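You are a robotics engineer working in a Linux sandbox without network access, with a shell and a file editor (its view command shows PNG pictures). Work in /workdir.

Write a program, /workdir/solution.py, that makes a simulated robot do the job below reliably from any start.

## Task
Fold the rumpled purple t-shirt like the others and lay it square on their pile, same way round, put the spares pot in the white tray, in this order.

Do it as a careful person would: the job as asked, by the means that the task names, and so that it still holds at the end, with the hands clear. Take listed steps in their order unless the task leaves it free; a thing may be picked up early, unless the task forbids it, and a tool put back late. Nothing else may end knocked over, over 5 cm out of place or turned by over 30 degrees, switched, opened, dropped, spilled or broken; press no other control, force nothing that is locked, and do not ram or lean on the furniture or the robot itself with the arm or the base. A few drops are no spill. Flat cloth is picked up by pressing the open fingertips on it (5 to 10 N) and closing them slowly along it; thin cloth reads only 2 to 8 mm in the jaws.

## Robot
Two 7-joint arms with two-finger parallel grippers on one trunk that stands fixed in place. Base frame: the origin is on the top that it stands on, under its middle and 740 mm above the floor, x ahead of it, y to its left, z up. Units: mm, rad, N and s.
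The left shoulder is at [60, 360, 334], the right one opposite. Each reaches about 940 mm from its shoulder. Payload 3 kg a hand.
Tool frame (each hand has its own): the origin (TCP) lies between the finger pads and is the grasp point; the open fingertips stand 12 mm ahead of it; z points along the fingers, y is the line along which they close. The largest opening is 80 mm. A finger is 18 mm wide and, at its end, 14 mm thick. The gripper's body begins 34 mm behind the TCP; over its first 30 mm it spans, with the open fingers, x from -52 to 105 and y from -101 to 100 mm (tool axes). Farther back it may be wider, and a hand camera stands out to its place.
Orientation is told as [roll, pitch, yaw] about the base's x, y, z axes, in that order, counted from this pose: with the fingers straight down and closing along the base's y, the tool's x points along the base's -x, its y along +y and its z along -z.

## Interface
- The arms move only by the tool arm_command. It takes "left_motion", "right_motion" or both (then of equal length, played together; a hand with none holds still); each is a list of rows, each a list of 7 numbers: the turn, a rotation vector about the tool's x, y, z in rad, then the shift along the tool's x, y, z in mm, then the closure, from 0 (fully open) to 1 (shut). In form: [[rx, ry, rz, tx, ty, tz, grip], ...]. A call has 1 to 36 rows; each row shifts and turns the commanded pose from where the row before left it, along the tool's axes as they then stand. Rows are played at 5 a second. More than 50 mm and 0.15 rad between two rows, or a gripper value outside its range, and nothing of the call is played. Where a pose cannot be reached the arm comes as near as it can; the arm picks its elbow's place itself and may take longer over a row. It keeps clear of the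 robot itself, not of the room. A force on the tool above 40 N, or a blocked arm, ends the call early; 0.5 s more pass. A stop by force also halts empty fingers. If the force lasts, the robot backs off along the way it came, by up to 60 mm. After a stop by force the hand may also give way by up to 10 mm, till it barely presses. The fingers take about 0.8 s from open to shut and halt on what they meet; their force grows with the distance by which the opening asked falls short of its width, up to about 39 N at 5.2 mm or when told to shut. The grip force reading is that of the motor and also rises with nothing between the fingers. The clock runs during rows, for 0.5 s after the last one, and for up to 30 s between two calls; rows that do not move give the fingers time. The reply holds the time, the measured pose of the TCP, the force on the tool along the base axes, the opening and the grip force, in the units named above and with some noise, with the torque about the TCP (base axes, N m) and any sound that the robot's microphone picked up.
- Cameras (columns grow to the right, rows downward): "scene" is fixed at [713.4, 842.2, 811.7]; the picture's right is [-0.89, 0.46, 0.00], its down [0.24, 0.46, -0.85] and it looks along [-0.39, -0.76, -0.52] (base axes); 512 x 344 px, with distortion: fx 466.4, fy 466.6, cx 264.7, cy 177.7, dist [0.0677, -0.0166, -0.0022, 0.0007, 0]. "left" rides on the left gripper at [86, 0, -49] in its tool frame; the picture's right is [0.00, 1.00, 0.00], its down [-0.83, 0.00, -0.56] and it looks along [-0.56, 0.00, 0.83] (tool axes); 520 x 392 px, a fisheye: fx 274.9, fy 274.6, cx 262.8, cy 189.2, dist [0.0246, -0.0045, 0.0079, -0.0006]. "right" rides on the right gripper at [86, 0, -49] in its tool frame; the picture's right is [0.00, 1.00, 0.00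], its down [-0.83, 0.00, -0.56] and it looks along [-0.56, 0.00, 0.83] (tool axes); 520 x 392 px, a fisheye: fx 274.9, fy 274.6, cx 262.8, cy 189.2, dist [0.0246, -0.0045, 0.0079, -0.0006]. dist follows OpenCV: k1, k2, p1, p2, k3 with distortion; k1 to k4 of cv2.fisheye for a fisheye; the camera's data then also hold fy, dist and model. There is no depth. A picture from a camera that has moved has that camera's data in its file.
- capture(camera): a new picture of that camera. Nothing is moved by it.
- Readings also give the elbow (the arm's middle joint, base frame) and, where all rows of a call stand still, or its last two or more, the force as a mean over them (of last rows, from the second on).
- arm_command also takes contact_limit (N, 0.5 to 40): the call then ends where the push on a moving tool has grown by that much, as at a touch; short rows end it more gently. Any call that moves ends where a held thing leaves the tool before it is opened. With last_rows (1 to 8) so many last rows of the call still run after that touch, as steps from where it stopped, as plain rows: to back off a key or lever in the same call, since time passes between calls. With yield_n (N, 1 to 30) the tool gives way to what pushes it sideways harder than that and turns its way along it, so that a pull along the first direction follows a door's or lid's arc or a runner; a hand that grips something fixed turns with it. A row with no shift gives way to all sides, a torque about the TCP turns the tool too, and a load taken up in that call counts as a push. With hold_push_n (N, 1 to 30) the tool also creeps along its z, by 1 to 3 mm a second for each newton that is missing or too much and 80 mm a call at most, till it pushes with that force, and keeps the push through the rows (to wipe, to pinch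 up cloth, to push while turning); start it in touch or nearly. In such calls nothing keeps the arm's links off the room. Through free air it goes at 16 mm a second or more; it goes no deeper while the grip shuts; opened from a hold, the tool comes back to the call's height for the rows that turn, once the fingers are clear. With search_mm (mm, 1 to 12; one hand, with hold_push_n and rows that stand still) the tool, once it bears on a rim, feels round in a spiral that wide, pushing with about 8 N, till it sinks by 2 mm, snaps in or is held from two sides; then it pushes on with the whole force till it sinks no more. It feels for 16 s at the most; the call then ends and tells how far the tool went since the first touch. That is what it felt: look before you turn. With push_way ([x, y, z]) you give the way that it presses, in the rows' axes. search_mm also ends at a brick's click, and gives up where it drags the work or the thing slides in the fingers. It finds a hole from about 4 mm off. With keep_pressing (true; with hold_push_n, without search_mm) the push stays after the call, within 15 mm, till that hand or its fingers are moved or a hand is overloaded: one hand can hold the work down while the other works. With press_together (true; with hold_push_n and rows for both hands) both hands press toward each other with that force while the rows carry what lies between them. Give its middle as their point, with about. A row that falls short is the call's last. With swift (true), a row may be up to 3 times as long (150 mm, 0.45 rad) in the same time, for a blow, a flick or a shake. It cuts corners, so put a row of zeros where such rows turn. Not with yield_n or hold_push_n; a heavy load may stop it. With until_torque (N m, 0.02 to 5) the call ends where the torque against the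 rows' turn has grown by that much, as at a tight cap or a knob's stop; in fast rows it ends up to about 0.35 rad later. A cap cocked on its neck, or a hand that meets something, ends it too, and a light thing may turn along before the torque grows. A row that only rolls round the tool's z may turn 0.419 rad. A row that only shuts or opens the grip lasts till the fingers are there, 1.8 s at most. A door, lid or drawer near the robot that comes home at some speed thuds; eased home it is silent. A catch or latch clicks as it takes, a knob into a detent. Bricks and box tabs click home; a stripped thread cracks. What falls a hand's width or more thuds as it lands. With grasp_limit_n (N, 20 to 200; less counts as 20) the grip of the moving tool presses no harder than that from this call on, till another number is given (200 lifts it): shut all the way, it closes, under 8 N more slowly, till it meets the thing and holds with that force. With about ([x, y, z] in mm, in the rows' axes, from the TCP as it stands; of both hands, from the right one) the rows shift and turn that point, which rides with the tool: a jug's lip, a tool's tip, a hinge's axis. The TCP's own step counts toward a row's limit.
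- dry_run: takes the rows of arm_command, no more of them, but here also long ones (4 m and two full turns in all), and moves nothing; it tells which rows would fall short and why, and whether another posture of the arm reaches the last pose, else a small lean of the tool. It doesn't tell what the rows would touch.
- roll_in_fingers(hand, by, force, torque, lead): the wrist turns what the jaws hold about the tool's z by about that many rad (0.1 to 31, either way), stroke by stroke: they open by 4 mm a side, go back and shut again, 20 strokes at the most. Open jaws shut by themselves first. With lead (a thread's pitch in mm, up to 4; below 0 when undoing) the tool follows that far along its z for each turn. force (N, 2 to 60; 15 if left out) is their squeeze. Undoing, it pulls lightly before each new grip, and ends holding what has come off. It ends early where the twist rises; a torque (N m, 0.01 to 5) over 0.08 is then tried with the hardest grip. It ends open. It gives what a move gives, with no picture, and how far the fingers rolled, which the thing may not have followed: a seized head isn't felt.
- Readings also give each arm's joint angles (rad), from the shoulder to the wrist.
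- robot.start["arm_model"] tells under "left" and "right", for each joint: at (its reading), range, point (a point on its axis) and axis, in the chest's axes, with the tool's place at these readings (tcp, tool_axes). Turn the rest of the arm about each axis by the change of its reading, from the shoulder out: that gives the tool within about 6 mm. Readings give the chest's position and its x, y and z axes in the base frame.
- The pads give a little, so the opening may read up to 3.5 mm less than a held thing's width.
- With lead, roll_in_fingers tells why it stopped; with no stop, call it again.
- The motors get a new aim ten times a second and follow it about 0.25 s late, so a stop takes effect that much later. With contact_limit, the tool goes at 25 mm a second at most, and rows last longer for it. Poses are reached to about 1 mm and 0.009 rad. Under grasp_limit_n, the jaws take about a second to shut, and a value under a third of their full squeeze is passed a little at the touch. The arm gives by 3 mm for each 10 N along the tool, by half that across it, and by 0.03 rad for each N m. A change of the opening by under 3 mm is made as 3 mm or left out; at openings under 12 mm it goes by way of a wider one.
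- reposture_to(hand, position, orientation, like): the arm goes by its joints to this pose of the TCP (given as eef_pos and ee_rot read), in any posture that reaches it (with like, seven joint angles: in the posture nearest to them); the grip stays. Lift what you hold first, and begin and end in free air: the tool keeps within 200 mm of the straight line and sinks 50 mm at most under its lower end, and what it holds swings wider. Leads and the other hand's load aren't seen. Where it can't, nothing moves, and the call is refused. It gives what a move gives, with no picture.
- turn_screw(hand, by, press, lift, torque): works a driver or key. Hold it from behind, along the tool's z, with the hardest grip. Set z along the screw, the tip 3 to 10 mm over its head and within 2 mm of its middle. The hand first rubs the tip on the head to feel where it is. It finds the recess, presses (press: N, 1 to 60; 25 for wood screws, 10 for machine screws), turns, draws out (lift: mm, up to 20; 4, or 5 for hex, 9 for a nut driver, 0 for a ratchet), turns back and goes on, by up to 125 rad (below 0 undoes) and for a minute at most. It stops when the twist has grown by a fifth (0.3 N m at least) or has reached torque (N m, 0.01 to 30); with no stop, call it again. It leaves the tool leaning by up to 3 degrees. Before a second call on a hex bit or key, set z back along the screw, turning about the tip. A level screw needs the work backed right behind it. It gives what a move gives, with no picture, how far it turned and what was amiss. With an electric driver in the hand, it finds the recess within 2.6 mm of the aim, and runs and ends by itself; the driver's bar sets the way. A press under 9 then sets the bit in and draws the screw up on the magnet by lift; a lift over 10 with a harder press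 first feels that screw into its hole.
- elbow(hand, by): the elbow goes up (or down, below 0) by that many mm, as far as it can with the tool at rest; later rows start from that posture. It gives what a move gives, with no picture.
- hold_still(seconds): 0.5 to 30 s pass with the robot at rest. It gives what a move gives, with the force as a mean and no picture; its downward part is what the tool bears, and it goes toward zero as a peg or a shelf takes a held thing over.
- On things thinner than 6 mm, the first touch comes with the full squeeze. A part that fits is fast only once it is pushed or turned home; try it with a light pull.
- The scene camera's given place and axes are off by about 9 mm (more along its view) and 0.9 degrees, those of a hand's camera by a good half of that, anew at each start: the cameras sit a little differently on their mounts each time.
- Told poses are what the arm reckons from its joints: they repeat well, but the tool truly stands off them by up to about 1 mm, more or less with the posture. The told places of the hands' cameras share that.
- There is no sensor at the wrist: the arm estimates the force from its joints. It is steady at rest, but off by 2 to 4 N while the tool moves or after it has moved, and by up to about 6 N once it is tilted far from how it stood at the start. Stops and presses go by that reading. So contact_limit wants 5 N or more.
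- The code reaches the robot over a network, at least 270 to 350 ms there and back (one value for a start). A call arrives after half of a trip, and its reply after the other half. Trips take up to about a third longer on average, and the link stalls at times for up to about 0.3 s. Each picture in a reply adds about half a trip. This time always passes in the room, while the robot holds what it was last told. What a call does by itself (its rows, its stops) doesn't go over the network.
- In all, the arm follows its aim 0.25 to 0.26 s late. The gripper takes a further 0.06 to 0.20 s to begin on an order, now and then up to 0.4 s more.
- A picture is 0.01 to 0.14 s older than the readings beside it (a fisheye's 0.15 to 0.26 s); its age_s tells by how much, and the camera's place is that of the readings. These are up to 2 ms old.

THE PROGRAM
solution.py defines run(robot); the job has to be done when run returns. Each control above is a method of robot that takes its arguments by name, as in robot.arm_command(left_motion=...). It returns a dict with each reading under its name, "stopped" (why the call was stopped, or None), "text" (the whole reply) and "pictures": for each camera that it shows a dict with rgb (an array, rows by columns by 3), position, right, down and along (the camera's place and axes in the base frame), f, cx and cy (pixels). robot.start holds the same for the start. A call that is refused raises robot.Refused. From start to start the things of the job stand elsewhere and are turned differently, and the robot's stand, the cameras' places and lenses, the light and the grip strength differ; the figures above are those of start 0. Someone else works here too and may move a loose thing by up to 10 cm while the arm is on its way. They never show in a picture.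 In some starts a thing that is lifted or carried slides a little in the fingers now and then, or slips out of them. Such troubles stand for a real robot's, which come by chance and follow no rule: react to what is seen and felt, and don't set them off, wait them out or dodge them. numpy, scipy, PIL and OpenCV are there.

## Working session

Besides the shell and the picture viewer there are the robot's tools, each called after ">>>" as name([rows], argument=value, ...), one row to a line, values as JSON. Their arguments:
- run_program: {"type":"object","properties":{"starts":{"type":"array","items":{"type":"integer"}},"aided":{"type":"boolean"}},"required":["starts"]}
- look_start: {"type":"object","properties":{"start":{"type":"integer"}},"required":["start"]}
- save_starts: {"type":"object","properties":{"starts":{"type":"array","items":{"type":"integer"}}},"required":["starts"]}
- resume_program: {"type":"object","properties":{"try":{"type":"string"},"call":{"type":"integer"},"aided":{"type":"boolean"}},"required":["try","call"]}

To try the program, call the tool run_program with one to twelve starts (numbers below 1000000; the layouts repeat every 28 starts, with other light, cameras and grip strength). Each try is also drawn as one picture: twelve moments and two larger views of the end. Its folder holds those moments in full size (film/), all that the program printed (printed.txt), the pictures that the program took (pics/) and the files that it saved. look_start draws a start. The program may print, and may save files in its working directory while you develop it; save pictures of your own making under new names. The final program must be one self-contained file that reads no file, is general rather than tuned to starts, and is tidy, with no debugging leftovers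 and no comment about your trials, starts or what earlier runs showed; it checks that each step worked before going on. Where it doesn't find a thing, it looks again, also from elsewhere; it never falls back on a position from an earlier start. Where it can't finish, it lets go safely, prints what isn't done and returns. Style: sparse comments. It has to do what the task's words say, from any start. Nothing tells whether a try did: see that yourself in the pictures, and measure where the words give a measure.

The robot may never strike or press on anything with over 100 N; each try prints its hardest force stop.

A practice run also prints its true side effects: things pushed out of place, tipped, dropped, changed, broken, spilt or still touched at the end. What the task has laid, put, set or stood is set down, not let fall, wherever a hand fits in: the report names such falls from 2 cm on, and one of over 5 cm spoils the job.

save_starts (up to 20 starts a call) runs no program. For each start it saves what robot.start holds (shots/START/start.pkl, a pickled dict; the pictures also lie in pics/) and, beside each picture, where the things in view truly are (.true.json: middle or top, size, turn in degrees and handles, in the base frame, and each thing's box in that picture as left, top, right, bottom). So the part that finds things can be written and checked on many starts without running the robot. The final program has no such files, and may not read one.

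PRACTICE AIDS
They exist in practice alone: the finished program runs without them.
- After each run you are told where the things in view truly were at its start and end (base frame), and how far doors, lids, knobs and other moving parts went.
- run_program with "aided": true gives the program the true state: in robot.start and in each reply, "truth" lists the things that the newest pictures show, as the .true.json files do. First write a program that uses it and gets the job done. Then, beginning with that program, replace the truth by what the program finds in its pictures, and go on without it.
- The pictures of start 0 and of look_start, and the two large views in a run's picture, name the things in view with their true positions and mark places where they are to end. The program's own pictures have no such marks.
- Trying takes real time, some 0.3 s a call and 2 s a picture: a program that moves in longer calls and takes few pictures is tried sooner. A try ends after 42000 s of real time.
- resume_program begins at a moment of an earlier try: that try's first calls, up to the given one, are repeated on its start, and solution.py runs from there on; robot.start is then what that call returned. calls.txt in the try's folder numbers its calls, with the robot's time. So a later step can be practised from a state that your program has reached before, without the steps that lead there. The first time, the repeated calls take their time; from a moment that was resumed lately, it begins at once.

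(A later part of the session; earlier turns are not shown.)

```bash
cd /workdir/dev; sed -n 1,560p main.py
```

```text
"""Folds the rumpled t-shirt, lays it on the pile, then puts the spares pot in the white tray.

The shirt is hung from a sleeve, spread face down by one side, folded in three lengthwise and in
half across, and turned over on to the pile. Lengths are in mm, angles in degrees.
"""
import re
from contextlib import suppress
from itertools import combinations

import cv2
import numpy as np
from numpy.linalg import norm
from scipy.ndimage import gaussian_filter1d
from scipy.optimize import least_squares
from scipy.spatial.transform import Rotation as Rot
from scipy.stats import skew

HANDS = ("left", "right")
SHOULDER = {"left": np.array([60.0, 360.0, 334.0]), "right": np.array([60.0, -360.0, 334.0])}
FINGERS_DOWN = np.diag([-1.0, 1.0, -1.0])
CAMERA_PLACE, CAMERA_TILT = np.array([86.0, 0.0, -49.0]), 34.0
HAND_SPHERES = np.array([[0, -75, -60, 27], [0, -35, -60, 27], [0, 35, -60, 27], [0, 75, -60, 27],
                         [0, -45, -8, 14], [0, 45, -8, 14], [-36, 0, -55, 18], [88, 0, -50, 20],
                         [0, 0, -130, 46], [0, 0, -210, 52]], float)
GRID_X, GRID_Y = np.arange(-60.0, 640.0), np.arange(-860.0, 740.0)
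UP = np.array([0.0, 0.0, 1.0])
AJAR, SHUT = 0.4, 1.0

SHIRT_LENGTH, SHIRT_HALF_WIDTH = 411.0, 140.0
SMOOTH_DIAGONAL = 452.0  # from the neck to a corner of the hem, drawn out flat
SLEEVE_TIP = (-80.0, 240.0)  # from the neck, along and across the shirt
FOLDED_LENGTH, FOLDED_WIDTH, PILE_TOP = 227.0, 187.0, 41.0
STRIP_WIDTH = 165.0  # narrower than the pile, as the side folds open a little while the packet hangs
TAPER = 12.0  # by which the strip is narrower at the hem, so that this stays hidden under the chest
SLIP = 14.0  # by which the packet's collar half grows when the fingers gather its fold
INSET = (22.0, 30.0)  # of the left and the right hand from the packet's sides
POT_MIDDLE, POT_GRIP, GRIP_OVER_RIM = 17.0, 25.0, 39.0
TRAY_HALF = np.array([65.0, 50.0])


def log(*a):  #D
    with open("log.txt", "a") as f:  #D
        print(*[np.round(x, 2).tolist() if isinstance(x, (np.ndarray, float)) else x for x in a], file=f)  #D
#D
#D
class Setback(Exception):
    """A step did not work."""


class Blocked(Setback):
    """A move fell short."""


class Missed(Setback):
    """A grasp came up empty and disturbed nothing, so the step can be repeated."""


# ---------------------------------------------------------------- geometry

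def unit(v):
    return np.asarray(v, float) / norm(v)


def heading(angle):
    return np.array([np.cos(np.radians(angle)), np.sin(np.radians(angle))])


def bearing(v):
    return np.degrees(np.arctan2(v[1], v[0]))


def farthest(points, direction):
    return points[np.argmax(points @ direction)]


def turn(axis, angle):
    return Rot.from_rotvec(np.radians(angle) * np.asarray(axis, float)).as_matrix()


def tool(yaw=0.0, pitch=0.0, roll=0.0):
    """Turned about the vertical, then with the wrist leant to +x (pitch) and to -y (roll)."""
    return Rot.from_euler("zyx", [yaw, pitch, roll], degrees=True).as_matrix() @ FINGERS_DOWN


def pointing(fingers, camera_side=UP, spin=0.0):
    z = unit(fingers)
    x = unit(camera_side - z * (z @ camera_side))
    return np.stack([x, np.cross(z, x), z], 1) @ turn(UP, spin)


def leaning(way, lean):
    """Fingers down, with the camera and the wrist's lean toward a level direction."""
    way = np.array([*way, 0.0])
    return turn(np.cross(UP, way), lean) @ pointing(-UP, way)


def overhead(camera, tilt=0.0):
    Q = tool(0, CAMERA_TILT + tilt)
    return np.asarray(camera, float) - Q @ CAMERA_PLACE, Q, AJAR


def wrist_room(hand, p, Q):
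    """How much farther the wrist is from the shoulder than in the fully bent arm."""
    joint = p - 210 * Q[:, 2] - SHOULDER[hand]
    to_elbow = 320 * UP + 0.3 * joint * [1, 1, 0] - joint
    return norm(joint + 88 * unit(to_elbow - Q[:, 2] * (to_elbow @ Q[:, 2]))) - 212


def within_reach(hand, p, yaw, pitch, room=15):
    """The pose, moved and leant as far as needed for the arm to be neither too bent nor too straight."""
    aside = p[1] - SHOULDER[hand][1]
    p = np.array([max(p[0], SHOULDER[hand][0] + np.sqrt(max(0.0, 188 ** 2 - aside ** 2))), p[1], p[2]])
    while wrist_room(hand, p, tool(yaw, pitch)) < room and pitch < 45:
        pitch += 1
    while wrist_room(hand, p, tool(yaw, pitch)) > 470 and pitch > 0:
        pitch -= 1
    p[2] = max(p[2], pitch - 2)
    return p, tool(yaw, pitch)


def approaches(p, leans):
    """The right hand's leaning postures at p, those clearest of the post and of its own base first."""
    def merit(azimuth, lean):
        Q = turn(UP, azimuth) @ tool(0, lean)
        centres, radii = p + HAND_SPHERES[:, :3] @ Q.T, HAND_SPHERES[:, 3]
        post = norm(centres[:, :2], axis=1) - radii - np.where(centres[:, 2] < 130, 62, 22)
        base = norm((centres - SHOULDER["right"])[:, :2], axis=1) - radii - np.where(centres[:, 2] < 45, 90, 70)
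        return min(post.min(), base.min(), wrist_room("right", p, Q), 50) - 0.1 * abs(azimuth) - 3 * lean, Q
    rated = [merit(azimuth, lean) for azimuth in range(-90, 91, 10) for lean in leans]
    return [Q for _, Q in sorted(rated, key=lambda pair: -pair[0])]


def joints_for(model, p, Q, guess):
    """Joint angles near a guess, above all in the third joint, for a pose in the chest's frame."""
    def error(q):
        place, rotation = np.array(model["tcp"], float), np.array(model["tool_axes"], float).T
        for point, axis, angle in reversed(list(zip(model["point"], model["axis"], q - model["at"]))):
            R = Rot.from_rotvec(angle * unit(axis)).as_matrix()
            place, rotation = point + R @ (place - point), R @ rotation
        return np.r_[place - p, 300 * Rot.from_matrix(rotation @ Q.T).as_rotvec(), (q - guess) * [3, 1, 9, 1, 1, 1, 1]]
    low, high = (np.array(model["range"]) + [0.05, -0.05]).T
    return least_squares(error, np.clip(guess, low + 0.01, high - 0.01), bounds=(low, high), max_nfev=30).x


def rows_between(poses):
    return [[float(x) for x in (*Rot.from_matrix(R.T @ Q).as_rotvec(), *(R.T @ (q - p)), closure)]
            for (p, R, _), (q, Q, closure) in zip(poses, poses[1:])]


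class Frame:
    """Coordinates on the table: u along a direction, v to the right of it."""

    def __init__(self, origin, along):
        self.origin, self.U = np.asarray(origin, float), unit(along)
        self.V = np.array([self.U[1], -self.U[0]])

    def at(self, u, v, *z):
        return np.array([*(self.origin + u * self.U + v * self.V), *z])

    def of(self, points):
        return (points - self.origin) @ self.U, (points - self.origin) @ self.V


# ---------------------------------------------------------------- cameras

def project(pic, points):
    d = np.asarray(points, float) - pic["position"]
    x, y, z = d @ pic["right"], d @ pic["down"], d @ pic["along"]
    r = np.hypot(x, y) + 1e-9
    t = np.arctan2(r, z)
    scale = t * np.polyval([*pic["dist"][::-1], 1], t * t) / r
    return np.stack([x * scale * pic["f"] + pic["cx"], y * scale * pic["fy"] + pic["cy"]], -1)


def rays(pic, pixels):
    a, b = (pixels[..., 0] - pic["cx"]) / pic["f"], (pixels[..., 1] - pic["cy"]) / pic["fy"]
    t = r = np.hypot(a, b) + 1e-9
    for _ in range(8):
        t = r / np.polyval([*pic["dist"][::-1], 1], t * t)
    local = np.stack([a / r * np.sin(t), b / r * np.sin(t), np.cos(t)], -1)
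    return local @ np.array([pic["right"], pic["down"], pic["along"]])


def on_plane(pic, pixels, level, axis=2):
    d = rays(pic, pixels)
    return pic["position"] + d * ((level - pic["position"][axis]) / d[..., axis])[..., None]


def remounted(pic, mount):
    """The picture with its camera shifted and turned on its mount."""
    axes = np.array([pic["right"], pic["down"], pic["along"]], float)
    right, down, along = Rot.from_rotvec(mount[3:6]).as_matrix() @ axes
    return {**pic, "position": pic["position"] + mount[:3] @ axes, "right": right, "down": down, "along": along}


def from_above(pic, image, z):
    """An image laid on to the table grid at height z."""
    X, Y = np.meshgrid(GRID_X, GRID_Y, indexing="ij")
    pixels = project(pic, np.stack([X, Y, np.full_like(X, z)], -1)).astype(np.float32)
    return cv2.remap(np.asarray(image, np.float32), pixels[..., 0], pixels[..., 1], cv2.INTER_LINEAR)


def tints(pic):
    """Blue and red against green (log ratios), with the light's colour taken out."""
    image = cv2.GaussianBlur(np.asarray(pic["rgb"], np.float32), (0, 0), 0.7) + 4
    r, g, b = np.moveaxis(np.log(image), 2, 0)
    blue, red = b - g, r - g
    pale = (image.mean(2) > 80) & (image.max(2) < 250) & (np.abs(blue) < 0.25) & (np.abs(red) < 0.3)
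    if pale.sum() > 500:
        return blue - np.median(blue[pale]), red - np.median(red[pale])
    return blue, red


def purple(pic):
    """Above zero where there is purple cloth, in warm light or in cool shade."""
    blue, red = tints(pic)
    return np.minimum(blue - 0.18, 0.65 * blue + red - 0.26)


def pink(blue, red, depth=1.0):
    return (red > 0.25 * depth) & (red > blue + 0.12 * depth) & (blue > 0.03)


def brightness(pic):
    return np.log(np.asarray(pic["rgb"], np.float32).mean(2) + 8)


def past_gripper(pic):
    """Where the picture shows the room rather than the hand's own fingers."""
    clear = np.ones(pic["rgb"].shape[:2])
    clear[275:, :205] = clear[275:, 315:] = clear[345:] = 0
    return clear


def contours(mask):
    found = cv2.findContours(mask.astype(np.uint8), cv2.RETR_EXTERNAL, cv2.CHAIN_APPROX_NONE)[0]
    return sorted(found, key=cv2.contourArea, reverse=True)


def closed(mask, gap):
    return cv2.morphologyEx(mask.astype(np.uint8), cv2.MORPH_CLOSE, np.ones((gap, gap)))


def on_table(contour):
    return contour[:, 0, ::-1] + np.array([GRID_X[0], GRID_Y[0]])


# ---------------------------------------------------------------- finding things

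def find_shirt(pic, y_limit, z=4.0):
    """The loose shirt's outline, counter-clockwise."""
    found = contours((from_above(pic, purple(pic), z) > 0) & (GRID_Y < y_limit))
    if found and cv2.contourArea(found[0]) > 8000:
        return on_table(found[0])


def find_cuff(outline):
    """A short straight edge between two square corners: each corner with its inward direction."""
    if outline is None:
        return None
    ring = gaussian_filter1d(np.tile(outline, (3, 1)), 2, axis=0)
    walked = np.r_[0, np.cumsum(norm(np.diff(ring, axis=0), axis=1))]
    ring = np.stack([np.interp(np.arange(walked[-1]), walked, ring[:, k]) for k in (0, 1)], 1)
    best, cuff = 2.7, None
    for i in range(len(ring) // 3, 2 * len(ring) // 3):
        for j in range(i + 78, i + 100, 3):
            edge = Frame(ring[i + 7], ring[j - 7] - ring[i + 7])
            ends, sides = ring[[i - 3, j + 3]], [unit(ring[i - 17] - ring[i - 3]), unit(ring[j + 17] - ring[j + 3])]
            cost = np.abs(edge.of(ring[i + 7:j - 7])[1]).mean() + 3 * sum(norm(s + edge.V) for s in sides)
            if cost < best:
                best = cost
                cuff = [(p + s * edge.of(p)[1], unit(s + k * edge.U)) for p, s, k in zip(ends, sides, (1, -1))]
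    log("   cuff", best)  #D
    return cuff


def find_print(pic, z):
    """The points of the heart that is printed on a shirt's front."""
    blue, red = tints(pic)
    less_blue = cv2.morphologyEx(from_above(pic, blue - red, z), cv2.MORPH_BLACKHAT, np.ones((61, 61)))
    cloth = from_above(pic, purple(pic), z) > 0.1
    inside = cv2.drawContours(np.zeros(cloth.shape, np.uint8), contours(closed(cloth, 15)), -1, 1, -1)
    rest = cv2.erode(inside, np.ones((9, 9))) * ((less_blue > 0.12) | ~cloth)
    _, labels, stats, _ = cv2.connectedComponentsWithStats(closed(rest, 11))
    for label, (_, _, width, height, area) in enumerate(stats):
        if label and 5000 < area < 11000 and max(width, height) < 140:
            return np.argwhere(labels == label) + [GRID_X[0], GRID_Y[0]]


def find_heart(pic):
    heart = find_print(pic, PILE_TOP)
    return None if heart is None else heart.mean(0)


def find_pile(pic, top=PILE_TOP):
    """The pile's frame (u runs from the collars to the heart's tip), its length and its width."""
    heart = find_print(pic, top)
    if heart is None:
        return None
    for contour in contours(from_above(pic, purple(pic), top - 8) > 0):
        outline = on_table(cv2.convexHull(contour)).astype(np.float32)
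        if cv2.pointPolygonTest(outline, tuple(heart.mean(0)), False) > 0:
            a, b, c, _ = cv2.boxPoints(cv2.minAreaRect(outline))
            across, along = sorted((b - a, c - b), key=lambda side: abs(skew(heart @ side)))
            if 190 < norm(along) < 270 and 150 < norm(across) < 230:
                log("   skew", float(skew(heart @ along)), float(skew(heart @ across)))  #D
                return Frame((a + c) / 2, along * np.sign(skew(heart @ along))), norm(along), norm(across)


def find_edge(pic):
    """Points where the table's top gives way to the dark floor, unless its front face shows in between."""
    clear = cv2.erode(from_above(pic, past_gripper(pic), 0), np.ones((21, 21))) > 0.99
    level = cv2.GaussianBlur(from_above(pic, brightness(pic), 0), (0, 0), 1.5)
    drop = (level[:-6] - level[6:]) * (clear[:-6] & clear[6:]) * (GRID_X[3:-3, None] > 380)
    columns = np.flatnonzero((np.abs(GRID_Y - pic["position"][1]) < 350) & (GRID_Y % 10 == 0))
    rows = drop[:, columns].argmax(0)
    points = np.stack([GRID_X[rows + 3], GRID_Y[columns], 0 * rows], 1)[drop[rows, columns] > 0.35]
    if len(points) >= 10:
        points = points[np.abs(points[:, 0] - np.median(points[:, 0])) < 10]
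    if len(points) >= 10 and pic["position"][0] < points[0, 0] + 10:
        return points


def find_pot(pic):
    """Where the pot stands. From straight above, only a pale ring shows round its label."""
    blue, red = tints(pic)
    on_shirt = cv2.blur(((purple(pic) > 0) & (blue > red)).astype(np.float32), (31, 31)) > 0.08
    for contour in (c for depth in (1.0, 0.6, 0.4) for c in contours(closed(pink(blue, red, depth) & ~on_shirt, 5))):
        m = cv2.moments(cv2.convexHull(contour))
        if m["m00"] > 20:
            place = on_plane(pic, np.array([m["m10"], m["m01"]]) / m["m00"], POT_MIDDLE)
            sight = place - pic["position"]
            if 28 < np.sqrt(m["m00"]) * norm(sight) / pic["f"] < 52 and sight @ pic["along"] > 0:
                return place[:2]


def find_tray(pic, near=None):
    """The tray's frame: four straight rims of the right size round a plain, pale floor.

    Near a known frame, two rims will do.
    """
    blue, red = tints(pic)
    pale = (np.abs(blue) < 0.2) & (np.abs(red) < 0.2)
    pale = cv2.erode(from_above(pic, pale * past_gripper(pic), 20), np.ones((9, 9))) > 0.9
    by_pot = cv2.dilate(from_above(pic, pink(blue, red), 20), np.ones((25, 25))) > 0.5
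    level = cv2.GaussianBlur(from_above(pic, brightness(pic), 20), (0, 0), 1.3)
    slope = np.stack(np.gradient(level), -1) * pale[..., None]
    X, Y = np.meshgrid(GRID_X[::2], GRID_Y[::2], indexing="ij")

    def halved(image):
        return np.pad(cv2.resize(image.astype(np.float32), X.shape[::-1], interpolation=cv2.INTER_AREA), 45)

    def mean_at(image, offsets):
        corners = np.round(np.array(offsets) / 2).astype(int) + 45
        return sum(image[i:i + X.shape[0], j:j + X.shape[1]] for i, j in corners) / len(offsets)

    busy = halved((np.minimum(norm(slope, axis=2) / 0.02, 1) + ~pale) * ~by_pot)
    best, tray = 0.38 if near else 0.55, None
    for angle in [bearing(near.U)] if near else range(0, 180, 4):
        f, steps = Frame((0, 0), heading(angle)), np.linspace(-1, 1, 7)
        rim = halved(np.clip((np.abs(slope @ f.U) - np.abs(slope @ f.V)) / 0.015, -1, 1))
        rim = cv2.GaussianBlur(rim, (0, 0), 1)
        sides = [mean_at(rim, [f.at(u, 34 * t) for t in steps]) for u in (-62, 62)]
        sides += [-mean_at(rim, [f.at(48 * t, v) for t in steps]) for v in (-47, 47)]
        if near:
            sides = [np.maximum(*sides[:2]), np.maximum(*sides[2:])]
        floor = mean_at(busy, [f.at(u, v) for u in (-32, 0, 32) for v in (-18, 0, 18)])
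        score = (np.mean(sides, 0) + np.min(sides, 0) - floor) / 2
        if near:
            score *= np.hypot(X - near.origin[0], Y - near.origin[1]) < 12
        if score.max() > best:
            best, tray = score.max(), Frame((X.flat[score.argmax()], Y.flat[score.argmax()]), f.U)
    log("   tray", float(best), tray and tray.origin)  #D
    return tray


def largest_cloth(pic):
    found = contours(purple(pic) > 0)
    if not found or cv2.contourArea(found[0]) < 1500:
        raise Setback("no cloth hangs where it should")
    return found[0]


def lowest_ray(pic):
    """The line of sight to the lowest point of the shirt that hangs before a level camera.

    The hem's opening is too dark to show a colour, so dark patches count unless they reach down to the table.
    """
    grey = cv2.blur(np.asarray(pic["rgb"], np.float32).mean(2), (3, 3))
    cloth = cv2.drawContours(np.zeros(grey.shape, np.uint8), [largest_cloth(pic)], 0, 1, -1)
    for patch in contours((grey < np.median(grey[cloth > 0]) + 22) & (cloth == 0))[:40]:
        if rays(pic, patch[:, 0].astype(float))[:, 2].min() > -0.12:
            cv2.drawContours(cloth, [patch], 0, 1, -1)
    lines = rays(pic, contours(cv2.morphologyEx(cloth, cv2.MORPH_OPEN, np.ones((5, 5))))[0][:, 0].astype(float))
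    return pic["position"], unit(lines[lines[:, 2] < lines[:, 2].min() + 0.006].mean(0))


def tip_ray(pic, near):
    """The line of sight to the lower left corner of the sleeve that hangs over the table's edge."""
    outline = on_plane(pic, largest_cloth(pic)[:, 0].astype(float), near[0], 0)
    outline = outline[norm(outline - near, axis=1) < 90]
    if not len(outline):
        raise Setback("the sleeve does not hang over the table's edge")
    out = outline @ [0, 0.6, -0.8]
    return pic["position"], unit(outline[out > out.max() - 1].mean(0) - pic["position"])


def find_corner(pic, frame, z):
    """How far to the left the hanging packet's collar half reaches at its lower end."""
    outline = np.concatenate(contours(purple(pic) > 0)[:4] or [np.zeros((1, 1, 2))])[:, 0].astype(float)
    outline = on_plane(pic, outline[rays(pic, outline)[:, 2] < -0.5], z)[:, :2]
    u, v = frame.of(outline)
    outline = outline[(np.abs(u) < 80) & (v < -30) & (v > -150)]
    if len(outline) > 20:
        return -frame.of(farthest(outline, -frame.V - 0.6 * frame.U))[1]


def crossing(lines):
    """The point nearest to some lines, and its greatest distance from them."""
    across = [np.eye(3) - np.outer(d, d) for _, d in lines]
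    point = np.linalg.solve(sum(across), sum(A @ o for A, (o, _) in zip(across, lines)))
    return point, max(norm(A @ (point - o)) for A, (o, _) in zip(across, lines))


def calibrate(pics):
    """The camera's true seat on its mount: that under which its pictures agree about the landmarks."""
    def pixel(pic, place, z):
        return None if place is None else project(pic, [*place, z])

    def miss(pic, seen, point):
        d, w = rays(pic, seen), point - pic["position"]
        return (w - d * (d @ w)) / (1 + norm(w) / 400)

    def residuals(x, with_pot):
        r = [x[:3] / 4, x[3:6] / 0.007, [(x[10] - PILE_TOP) / 4]]
        for pic, (pot, heart, edge) in zip(pics, marks):
            pic = remounted(pic, x)
            if pot is not None and with_pot:
                r.append(miss(pic, pot, np.array([*x[6:8], POT_MIDDLE])))
            if heart is not None:
                r.append(miss(pic, heart, x[8:11]))
            if edge is not None:
                r.append((on_plane(pic, edge, 0)[:, 0] - x[11]) / np.sqrt(len(edge) / 2))
        return np.concatenate(r)

    marks = []
    for pic in pics:
        edge = find_edge(pic)
        marks.append((pixel(pic, find_pot(pic), POT_MIDDLE), pixel(pic, find_heart(pic), PILE_TOP),
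                      None if edge is None else project(pic, edge)))
    for with_pot in (True, False):
        x = np.array([0.0] * 6 + [*pics[0]["position"][:2]] * 2 + [PILE_TOP, pics[0]["position"][0]])
        for loss in ("linear", "soft_l1"):
            x = least_squares(residuals, x, loss=loss, f_scale=1.5, x_scale=[5] * 3 + [0.01] * 3 + [50] * 6,
                              args=(with_pot,)).x
        log("   calibrate", x[:3], np.degrees(x[3:6]), x[6:], float(np.abs(residuals(x, with_pot)).max()), ["".join("-+"[m is not None] for m in k) for k in marks])  #D
        if np.abs(residuals(x, with_pot)).max() < 5:
            return x[:6]
    return np.zeros(6)


# ---------------------------------------------------------------- moving

class Arms:
    def __init__(self, robot):
        self.robot, self.reply = robot, robot.start
        self.aim = {hand: self.measured(hand, 0.0) for hand in HANDS}
        self.mount = {hand: np.zeros(6) for hand in HANDS}

    def measured(self, hand, closure):
        rotation = Rot.from_euler("xyz", self.reply[hand + "_ee_rot"]).as_matrix() @ FINGERS_DOWN
        return np.array(self.reply[hand + "_eef_pos"], float), rotation, closure

    def place(self, hand):
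        return self.aim[hand][0]

    def width(self, hand):
        return self.reply[hand + "_width"]

    def holds(self, hand):
        return self.aim[hand][2] == SHUT and self.width(hand) > 1.2

    def look(self, hand):
        reply = self.robot.capture(camera=hand)
        log("   look", hand, [(t.get("own_corners"), t.get("neck"), t.get("corners"), t.get("top_z")) for t in reply.get("truth") or [] if t["name"] == "purple t-shirt"])  #D
        return remounted(reply["pictures"][hand], self.mount[hand])

    def path(self, ways, step):
        at = {hand: self.aim[hand] for hand in HANDS if any(hand in way for way in ways)}
        path = []
        for way in ways:
            legs, rows = {}, way.get("rows", 1)
            for hand, (p, R, g) in at.items():
                goal = (*way.get(hand, ()), None, None, None)
                q, Q, c = (old if new is None else new for old, new in zip((p, R, g), goal))
                twist = Rot.from_matrix(R.T @ Q).as_rotvec()
                legs[hand] = p, q - p, R, twist, c, g - c
                rows = max(rows, int(np.ceil(max(norm(q - p) / step, norm(twist) / 0.13))))
            for t in np.linspace(0, 1, rows + 1)[1:]:
                at = {hand: (p + t * shift, R @ Rot.from_rotvec(t * twist).as_matrix(), c + (1 - t) * back)
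                      for hand, (p, shift, R, twist, c, back) in legs.items()}
                path.append(at)
        return path

    def go(self, *ways, step=45.0, **options):
        """Moves through ways, each {hand: (place, rotation, closure), "rows": least number of rows}.

        Parts that are None or left out stay. Returns whether a contact_limit ended the move.
        """
        path, resumes_left = self.path(ways, step) if any(ways) else [], 3
        while path:
            part, path, motions = path[:36], path[36:], {}
            held = [hand for hand in part[0] if self.holds(hand) and all(at[hand][2] == SHUT for at in part)]
            for hand in part[0]:
                motions[hand + "_motion"] = rows_between([self.aim[hand]] + [at[hand] for at in part])
            self.reply = self.robot.arm_command(**motions, **options)
            ended = self.reply["stopped"] or ("out of reach" in self.reply["text"] and "out of reach")
            for hand, goal in part[-1].items():
                actual = self.measured(hand, goal[2])
                log(f"  {hand[0]} n={len(part)} t={self.reply['clock']}", actual[0], "off", actual[0] - goal[0], "w", self.width(hand), "F", self.reply[hand + "_force"], "q", np.round(self.reply[hand + "_joint angles"], 1))  #D
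                drifted = abs(goal[0][2]) > 30 and norm(actual[0] - goal[0]) > 2.5
                self.aim[hand] = actual if ended or drifted else goal
            if ended:  #D
                log("   TEXT", ended, [l for l in self.reply["text"].split("\n") if "joints allow" not in l and not l.startswith(("left_", "right_", "chest", "clock"))])  #D
            if not all(self.holds(hand) for hand in held) or "held thing left" in (self.reply["stopped"] or ""):
                raise Setback("what was held slipped from the fingers")
            if self.reply["stopped"] and "contact_limit" in options:
                return True
            row = self.row_to_resume(len(part))
            if row and resumes_left:
                resumes_left -= 1
                self.aim.update({hand: self.measured(hand, goal[2]) for hand, goal in part[row - 1].items()})
                path = self.path([part[row - 1]], 15) + part[row:] + path
            elif self.reply["stopped"] or any(norm(self.place(hand) - at[0]) > 25 for hand, at in part[-1].items()):
                raise Blocked(f"a move ended early ({ended})")
        return False

    def row_to_resume(self, rows):
        """Where to go on after a passing jolt on the table top, or after the arms just failed to clear each other."""
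        jolt = re.search(r"row (\d+) \((\w+) hand\): the force on the tool passed", self.reply["stopped"] or "")
        if jolt and 0 < self.place(jolt[2])[2] < 32 and norm(self.reply[jolt[2] + "_force"]) < 15:
            return int(jolt[1])
        near = re.search(r"row (\d+): the arm would meet the other arm; short by ([\d.]+) mm", self.reply["text"])
        if near and int(near[1]) < rows and float(near[2]) < 15 and not self.reply["stopped"]:
            return int(near[1]) + 1

    def reaches(self, hand, places, Q):
        rows = rows_between([self.aim[hand]] + [(p, Q, self.aim[hand][2]) for p in places])
        return "every row is in reach" in self.robot.dry_run(**{hand + "_motion": rows})["text"]

    def settle(self, hand, p, Q, closure=None, swing=0.0):
        """Goes by the joints to a pose, with the wrist unwound and the elbow up or swung outward."""
        side, p = 1 if hand == "left" else -1, np.asarray(p, float)
        base = -side * np.arctan2(*(p - 210 * Q[:, 2] - SHOULDER[hand])[1::-1])
        roll = side * np.arctan2(-Q[0, 1], Q[1, 1])
        guess = [base - swing, swing / 2, swing, 2.1, -swing / 2, 1.3, base + roll - 2 * np.pi * (roll > 1.8)]
        like = joints_for(self.robot.start["arm_model"][hand], p - self.robot.start["chest position"], Q, guess)
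        try:
            self.reply = self.robot.reposture_to(
                hand=hand, position=[float(x) for x in p], like=[float(x) for x in like],
```

```bash
cd /workdir/dev; sed -n 560,860p main.py
```

```text
                hand=hand, position=[float(x) for x in p], like=[float(x) for x in like],
                orientation=[float(x) for x in Rot.from_matrix(Q @ FINGERS_DOWN).as_euler("xyz")])
        except self.robot.Refused as refusal:
            raise Setback(f"a pose is out of reach ({refusal})") from None
        log(f"  {hand[0]} settle t={self.reply['clock']}", self.reply[hand + "_eef_pos"], "q", np.round(self.reply[hand + "_joint angles"], 1), "dev", float(np.abs(like - self.reply[hand + "_joint angles"]).max()), self.reply["stopped"])  #D
        if self.reply["stopped"]:
            self.aim[hand] = self.measured(hand, self.aim[hand][2])
            raise Setback(f"a move ended early ({self.reply['stopped']})")
        self.aim[hand] = p, Q, self.aim[hand][2]
        if closure is not None and closure != self.aim[hand][2]:
            self.go({hand: (None, None, closure)})

    def pinch(self, spots, inward, z=12.3, slide=0.0):
        """Presses the open fingertips on the cloth and closes them; an empty hand tries again farther in."""
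        ajar = {hand: self.aim[hand][2] for hand in spots}
        empty = list(spots)
        for deeper in (0, 7, 14):
            def level(height, rows):
                return {"rows": rows, **{hand: ([*(spots[hand] + deeper * inward), height],) for hand in empty}}
            try:
                self.go(level(42, 1), level(21, 2), level(z, 3),
                        {"rows": 6 if slide else 3,
                         **{hand: ([*(spots[hand] + (deeper + slide) * inward), z], None, SHUT) for hand in empty}})
            except Blocked:
                pass
            empty = [hand for hand in spots if not 2 < self.width(hand) < 16]
            if not empty:
                return
            log("   EMPTY", empty)  #D
            self.go({hand: (self.place(hand) + 10 * UP, None, ajar[hand]) for hand in empty}, level(50, 2))
        self.go({hand: (None, None, ajar[hand]) for hand in spots},
                {hand: ([*spot, 130],) for hand, spot in spots.items()})
        raise Missed("the fingers caught no cloth")

    def release(self, away):
        """Opens the fingers and slips them off the cloth, each hand along its level direction."""
        def step(along, up, closure):
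            return {hand: (self.place(hand) + [*(along * way), up], None, closure) for hand, way in away.items()}
        self.go(step(0, 2, 0.85), step(10, 9, 0.78), step(20, 22, 0.65), step(24, 38, 0.5))


# ---------------------------------------------------------------- the job

class Job:
    def __init__(self, robot):
        self.arms = Arms(robot)
        self.pile = self.heart = self.edge = self.side = self.end = self.axis = self.collar = None

    def at(self, x, y, z):
        """A place given from the table's front edge and from the pile's end of the free stretch."""
        return np.array([self.edge + x, self.end + y, z], float)

    def search(self, hand, find, spots, what):
        for spot in spots:
            self.arms.settle(hand, *overhead(spot))
            found = find(self.arms.look(hand))
            if found is not None:
                return found
        raise Setback(f"{what} was not found")

    def shirt_outline(self, y, z, short=0):
        spots = [self.at(-111, y, 430), self.at(-90, y - 60, 470), self.at(-140, y + 40, 470)]
        return self.search("left", lambda pic: find_shirt(pic, self.side - short, z), spots, "the shirt")

    def survey(self):
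        """Calibrates the hands' cameras and measures the pile, the table's edge and the free stretch."""
        arms = self.arms
        arms.go({hand: ([max(arms.place(hand)[0], 400), arms.place(hand)[1], 350], None, AJAR) for hand in HANDS},
                {"left": overhead([370, 200, 470], 6), "right": overhead([370, -300, 480], 6)})
        pics = {hand: [arms.look(hand)] for hand in HANDS}
        heart = find_heart(pics["left"][0])
        if heart is None:
            heart = self.search("left", find_heart, [[350, y, 450] for y in (450, 250, 50)], "the pile")
        y = heart[1]
        for left, right in ((([480, y - 150, 300], tool(-165, 5)), ([480, y - 765, 300], tool(165, 5))),
                            (([440, y - 20, 300], tool(-80, 25, 10)), ([440, y - 785, 300], tool(80, 25, -5))),
                            (overhead([heart[0] + 50, y, 400]), overhead([360, y - 740, 420]))):
            with suppress(Blocked):
                arms.go({"left": left, "right": right})
            for hand in HANDS:
                pics[hand].append(arms.look(hand))
        for hand in HANDS:
            arms.mount[hand] = calibrate(pics[hand])
            pics[hand] = [remounted(pic, arms.mount[hand]) for pic in pics[hand]]
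        edges = [edge for edge in map(find_edge, pics["left"] + pics["right"]) if edge is not None]
        if not edges:
            edges = [self.search("left", find_edge, [[380, y - k, 400] for k in (100, 300)], "the table's edge")]
        self.edge = np.median(np.concatenate(edges)[:, 0])
        self.measure_pile(heart)
        self.side = self.pile.origin[1] - 97
        tray, pot = find_tray(pics["right"][-1]), find_pot(pics["right"][-1])
        things = [tray.at(u, v)[1] for u in (-62, 62) for v in (-47, 47)] if tray else []
        things += [pot[1] + 19] if pot is not None and pot[0] > 150 else []
        self.end = self.side - np.clip(self.side - 460 - max(things, default=self.side), 5, 15)
        log("survey edge", self.edge, "pile", self.pile.origin, self.pile.U, "side", self.side, "end", self.end, "pot", pot, "mount", {h: m.tolist() for h, m in arms.mount.items()})  #D

    def measure_pile(self, near):
        def find(pic):
            heart, pile = find_heart(pic), find_pile(pic)
            log("   pile", heart, pile and (pile[0].origin.round(1), round(pile[1]), round(pile[2])))  #D
            if heart is not None and self.pile and norm(heart - self.heart) < 6:
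                return self.pile, self.heart
            return pile and (pile[0], heart)
        spots = [[near[0] + x, near[1] + y, z] for x, y, z in ((50, 0, 400), (80, -40, 470), (20, 40, 470))]
        self.pile, self.heart = self.search("left", find, spots, "the pile")

    def hang(self):
        """Lifts the shirt by a sleeve, so that the opposite corner of the hem hangs lowest."""
        arms = self.arms
        arms.settle("right", self.at(89, -705, 280), tool(90, 20, 30), 0.0)
        spots = [self.at(-101, -260, 430), self.at(-81, -420, 380), self.at(-141, -160, 430)]
        corner, inward = self.search("left", lambda pic: find_cuff(find_shirt(pic, self.side)), spots, "a sleeve")[0]
        Q = pointing(-UP, np.array([*inward, 0]) * (1 if inward[1] > 0 else -1))
        arms.go({"left": ([*(corner + 14 * inward), 170], Q)})
        outline = find_shirt(arms.look("left"), self.side)
        cuff = find_cuff(outline)
        log("cuff", corner, inward, cuff and cuff[0][0], outline is not None and farthest(outline, -inward))  #D
        if cuff and norm(cuff[0][0] - corner) < 30:
            corner, inward = cuff[0]
        elif outline is None or norm(farthest(outline, -inward) - corner) > 15:
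            raise Missed("the sleeve is not where it was")
        spot = corner + 14 * inward
        arms.go({"left": ([*spot, 90],)})
        arms.pinch({"left": spot}, inward)
        top = np.array([self.edge - 81, max(self.end - 340, -100), 660])
        arms.go({"left": ([*spot, 150],)}, {"left": (top, tool(-90, 0, -30))})

    def take_hem(self):
        arms, top, lines = self.arms, self.arms.place("left"), []
        for azimuth, lean, away, z in ((55, 60, 180, 190), (0, 70, 130, 204), (27, 65, 170, 196)):
            place = [*(top[:2] + away * heading(azimuth - 90)), z]
            arms.go({"right": (place, turn(UP, azimuth) @ tool(90, 0, lean), 0.0)})
            lines.append(lowest_ray(arms.look("right")))
            corner, doubt = min(map(crossing, combinations(lines, 2)), key=lambda c: c[1], default=(top, np.inf))
            log("lowest", corner, doubt)  #D
            if doubt < 4:
                break
        if doubt > 8 or norm((corner - top)[:2]) > 110:
            raise Missed("the shirt's lowest corner was not found")
        if not 440 < top[2] - corner[2] < 560:
            raise Setback("the shirt does not hang by its diagonal")
        grip = corner + 16 * UP
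        arms.go({"right": (grip - [0, 70, 0], tool(90, 0, 90))}, {"right": (grip,), "rows": 3},
                {"right": (None, None, SHUT)})
        if not arms.holds("right"):
            arms.go({"right": (None, None, 0.0)}, {"right": (grip + [40, -150, 30], tool(90, 0, 70))})
            raise Missed("the hem was missed")

    def lay_diagonal(self):
        """Lays the shirt down between the hands, which leaves the other sleeve on the far side."""
        arms = self.arms
        half = norm(arms.place("left") - arms.place("right")) / 2 - 4
        start = (arms.place("left") + arms.place("right")) / 2
        slant = half * np.array([0, *heading(15)])
        ways = []
        for t in np.linspace(0, 1, 5)[1:]:
            middle = start + t * (self.at(-41, -445, 330) + slant - start)
            line = half * np.array([0, *heading(90 - 75 * t)])
            ways.append({"left": (middle + line, tool(-90, 30 * t, -30 * (1 - t))),
                         "right": (middle - line, tool(90, 30 * t, 90 * (1 - t)))})
        arms.go(*ways)
        arms.go({hand: (arms.place(hand) - 60 * UP,) for hand in HANDS},
                {hand: within_reach(hand, arms.place(hand) - [150, 0, 190], yaw, 30)
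                 for hand, yaw in zip(HANDS, (-90, 90))},
                {"left": within_reach("left", self.at(-241, -220, 130), -90, 30),
                 "right": within_reach("right", self.at(-251, -445, 80), 90, 25)}, step=40)
        arms.go({"left": (None, None, AJAR)}, {"left": (arms.place("left") + [60, 0, 100],)})

    def take_sleeve(self):
        arms = self.arms
        for spot in (self.at(-101, -255, 420), self.at(-60, -230, 330)):
            arms.go({"left": overhead(spot)})
            cuff = find_cuff(find_shirt(arms.look("left"), self.side))
            if cuff:
                break
        else:
            raise Setback("the second sleeve does not show")
        corner, inward = cuff[1]
        log("sleeve", corner, inward)  #D
        arms.go({"left": ([*(corner + 17 * inward), 100], tool(-90))})
        arms.pinch({"left": corner + 17 * inward}, inward)

    def spread(self):
        """Hangs the shirt by one side, draws it over the edge on to the table and folds that side in."""
        arms = self.arms

        def both(xl, zl, xr, zr, pitch_l=30, pitch_r=20, yl=-83):
            return {"left": within_reach("left", self.at(xl, yl, zl), -90, pitch_l),
                    "right": within_reach("right", self.at(xr, -405, zr), 90, pitch_r)}
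        arms.go({"left": ([*arms.place("left")[:2], 120],)},
                both(-21, 560, -21, 453), both(80, 530, 90, 423), both(89, 227, 104, 120))
        arms.go(both(-221, 227, -168, 120), both(-225, 135, -207, 34, 30, 20), step=35)
        arms.go(both(-174, 125, -201, 33, 25, 25, -90), both(-108, 82, -190, 31, 25, 25, -101),
                both(-62, 27, -179, 23, 15, 25, -108), step=25)
        arms.release({hand: heading(-10) for hand in HANDS})
        arms.go({"left": (arms.place("left") + 80 * UP,), "right": (self.at(-110, -440, 130),)})
        arms.settle("right", self.at(-1, -620, 220), tool(90, 10))

    def measure_shirt(self):
        """The spread shirt's frame, the far corner of its hem, and where the far fold is to run at hem and chest."""
        outline = self.shirt_outline(-223, 4)
        hem = farthest(outline, heading(-50))
        along = 85.0
        for _ in range(3):
            neck = Frame(farthest(outline, heading(along - 12)), heading(along)).at(-4, -52)
            along = bearing(neck - hem) - bearing((SHIRT_LENGTH, SHIRT_HALF_WIDTH))
        shirt = Frame(neck, heading(along))
        u, v = shirt.of(outline)
        log("shirt neck", neck, "hem", hem, "diag", norm(neck - hem), "axis", bearing(shirt.U), "near v", [round(v[np.abs(u - k) < 10].min()) for k in range(-390, 0, 60) if (np.abs(u - k) < 10).any()])  #D
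        if abs(norm(neck - hem) - np.hypot(SHIRT_LENGTH, SHIRT_HALF_WIDTH)) > 35 or abs(v.min() + 92) > 35:
            raise Setback("the shirt did not spread out flat")
        hem_fold, fold = (min(v[np.abs(u + k) < 25].min() + STRIP_WIDTH, 88) for k in (370, 80))
        return shirt, hem, hem_fold - TAPER, max(fold, 73)

    def draw_out(self, shirt, hem):
        """Pulls the collar end along if a pleat across the back makes the shirt short. Returns whether it did."""
        arms, spot = self.arms, shirt.at(-35, 35)
        by = min(SMOOTH_DIAGONAL - norm(shirt.origin - hem), self.end - shirt.origin[1])
        if by < 15:
            return False
        log("DRAW OUT", float(by))  #D
        arms.go({"left": ([*spot, 110], leaning(-shirt.V, -20), 0.62)})
        with suppress(Missed):
            arms.pinch({"left": spot}, -shirt.U, 15)
            p = arms.place("left") + [*(by * shirt.U), 4]
            arms.go({"left": (p,), "rows": 4}, {"left": (p + [*(5 * shirt.U), -2], None, 0.62), "rows": 3},
                    {"left": (p + 70 * UP,)})
        return True

    def take_tip(self, tip):
        """Grips the cuff that hangs over the table's edge near a guessed corner, and returns where."""
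        arms, way = self.arms, unit([-0.7, -0.7, 0])
        steep, side, level = map(pointing, ([-0.5, -0.7, -0.4], [-0.35, -0.9, -0.25], [-0.5, -0.85, -0.1]))
        for bite in (12, 18, 24):
            lines = []
            for offset, Q in (([121, 60, 125], steep), ([90, 10, 5], side), ([52, 28, 12], level)):
                arms.go({"left": (tip + offset, Q)})
                lines.append(tip_ray(arms.look("left"), tip))
            seen, doubt = crossing(lines)
            log("tip", tip, seen, float(doubt), [(o + d * (tip[0] - o[0]) / d[0]).round().tolist() for o, d in lines])  #D
            if doubt > 6 or abs(seen[0] - tip[0]) > 25:
                eye, sight = lines[1]
                seen = eye + sight * (tip[0] - eye[0]) / sight[0]
            grip = seen + [0, -14, bite]
            arms.go({"left": (grip - 70 * way, level)}, {"left": (grip + 3 * way, pointing(way)), "rows": 4},
                    {"left": (None, None, SHUT)})
            if arms.holds("left"):
                return grip
            arms.go({"left": (None, None, 0.0)}, {"left": (grip - 70 * way, level)}, {"left": (tip + [125, 30, 5],)})
        raise Setback("the hanging sleeve was missed")

    def fold_far_side(self):
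        """Takes the sleeve that hangs over the table's edge and the hem's corner, and folds them in."""
        arms = self.arms
        shirt, hem, hem_fold, fold = self.measure_shirt()
        if self.draw_out(shirt, hem):
            shirt, hem, hem_fold, fold = self.measure_shirt()
        flat = shirt.at(*SLEEVE_TIP)
        tip = np.array([self.edge + 9, flat[1], self.edge + 3 - flat[0]])
        corner = hem + 11 * shirt.U - 5 * shirt.V
        corner[0] = min(corner[0], self.edge - 2)
        arms.go({"left": ([tip[0] + 121, tip[1] + 85, 200], tool(40, 20), 0.0),
                 "right": ([*corner, 90], tool(90), 0.62)})
        grip = self.take_tip(tip)
        try:
            arms.pinch({"right": corner}, unit(shirt.U - shirt.V))
        except Missed:
            raise Setback("the hem's corner was missed") from None
        corner = arms.place("right")[:2]
        goal = shirt.at(-399, 2 * hem_fold + 35 - shirt.of(corner)[1])

        def arc(angle, aside, higher=0):
            down, out = (-grip[2] - 12) * heading(angle)
            return np.array([self.edge + 3 + out, grip[1] + aside, higher - down])
        u, v = shirt.of(np.array([self.edge + 4 - grip[2], grip[1]]))
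        v, last = 2 * fold + 25 - v, [-0.31, -0.85, -0.42]
        log("far fold", float(hem_fold), float(fold), "release", float(u), float(v))  #D

        def hem_at(share, z, pitch=0):
            return within_reach("right", np.array([*(corner + share * (goal - corner)), z]), 90, pitch, 60)
        arms.go({"left": (arc(10, 0),), "right": hem_at(0, 21)},
                {"left": (arc(40, 0), pointing([-0.6, -0.8, 0], spin=25))},
                {"left": (arc(85, 0), pointing([-0.5, -0.85, -0.1], spin=65))},
                {"left": (arc(130, 3), pointing([-0.3, -0.9, -0.3], spin=110)), "right": hem_at(0.05, 27)},
                {"left": (arc(170, 14, 10), pointing(last, spin=155)), "right": hem_at(0.23, 38)},
                {"left": (shirt.at(u, 98, 124), pointing(last, spin=180)), "right": hem_at(0.47, 46)},
                {"left": (shirt.at(u, 49 + v / 2, 114), pointing(last, spin=198)), "right": hem_at(0.73, 41, -8)},
                {"left": (shirt.at(u, v, 82), pointing(last, spin=215)), "right": hem_at(1, 26, -15)},
                step=35)
        arms.go({"left": (None, None, 0.5)}, {"left": (arms.place("left") - 50 * unit(last),)})
        arms.release({"right": -shirt.V})
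        arms.go({"left": (self.at(-31, -88, 220), pointing(last, spin=170), AJAR),
                 "right": (self.at(-41, -500, 140), tool(70, 10))})
        arms.settle("right", self.at(-21, -660, 220), tool(20, 10))

    def fold_in_half(self):
        """Takes the hem with both hands and lays it on the shoulders."""
        arms = self.arms
        outline = self.shirt_outline(-223, 8)
        strip = Frame((0, 0), heading(90))
        for _ in range(3):
```

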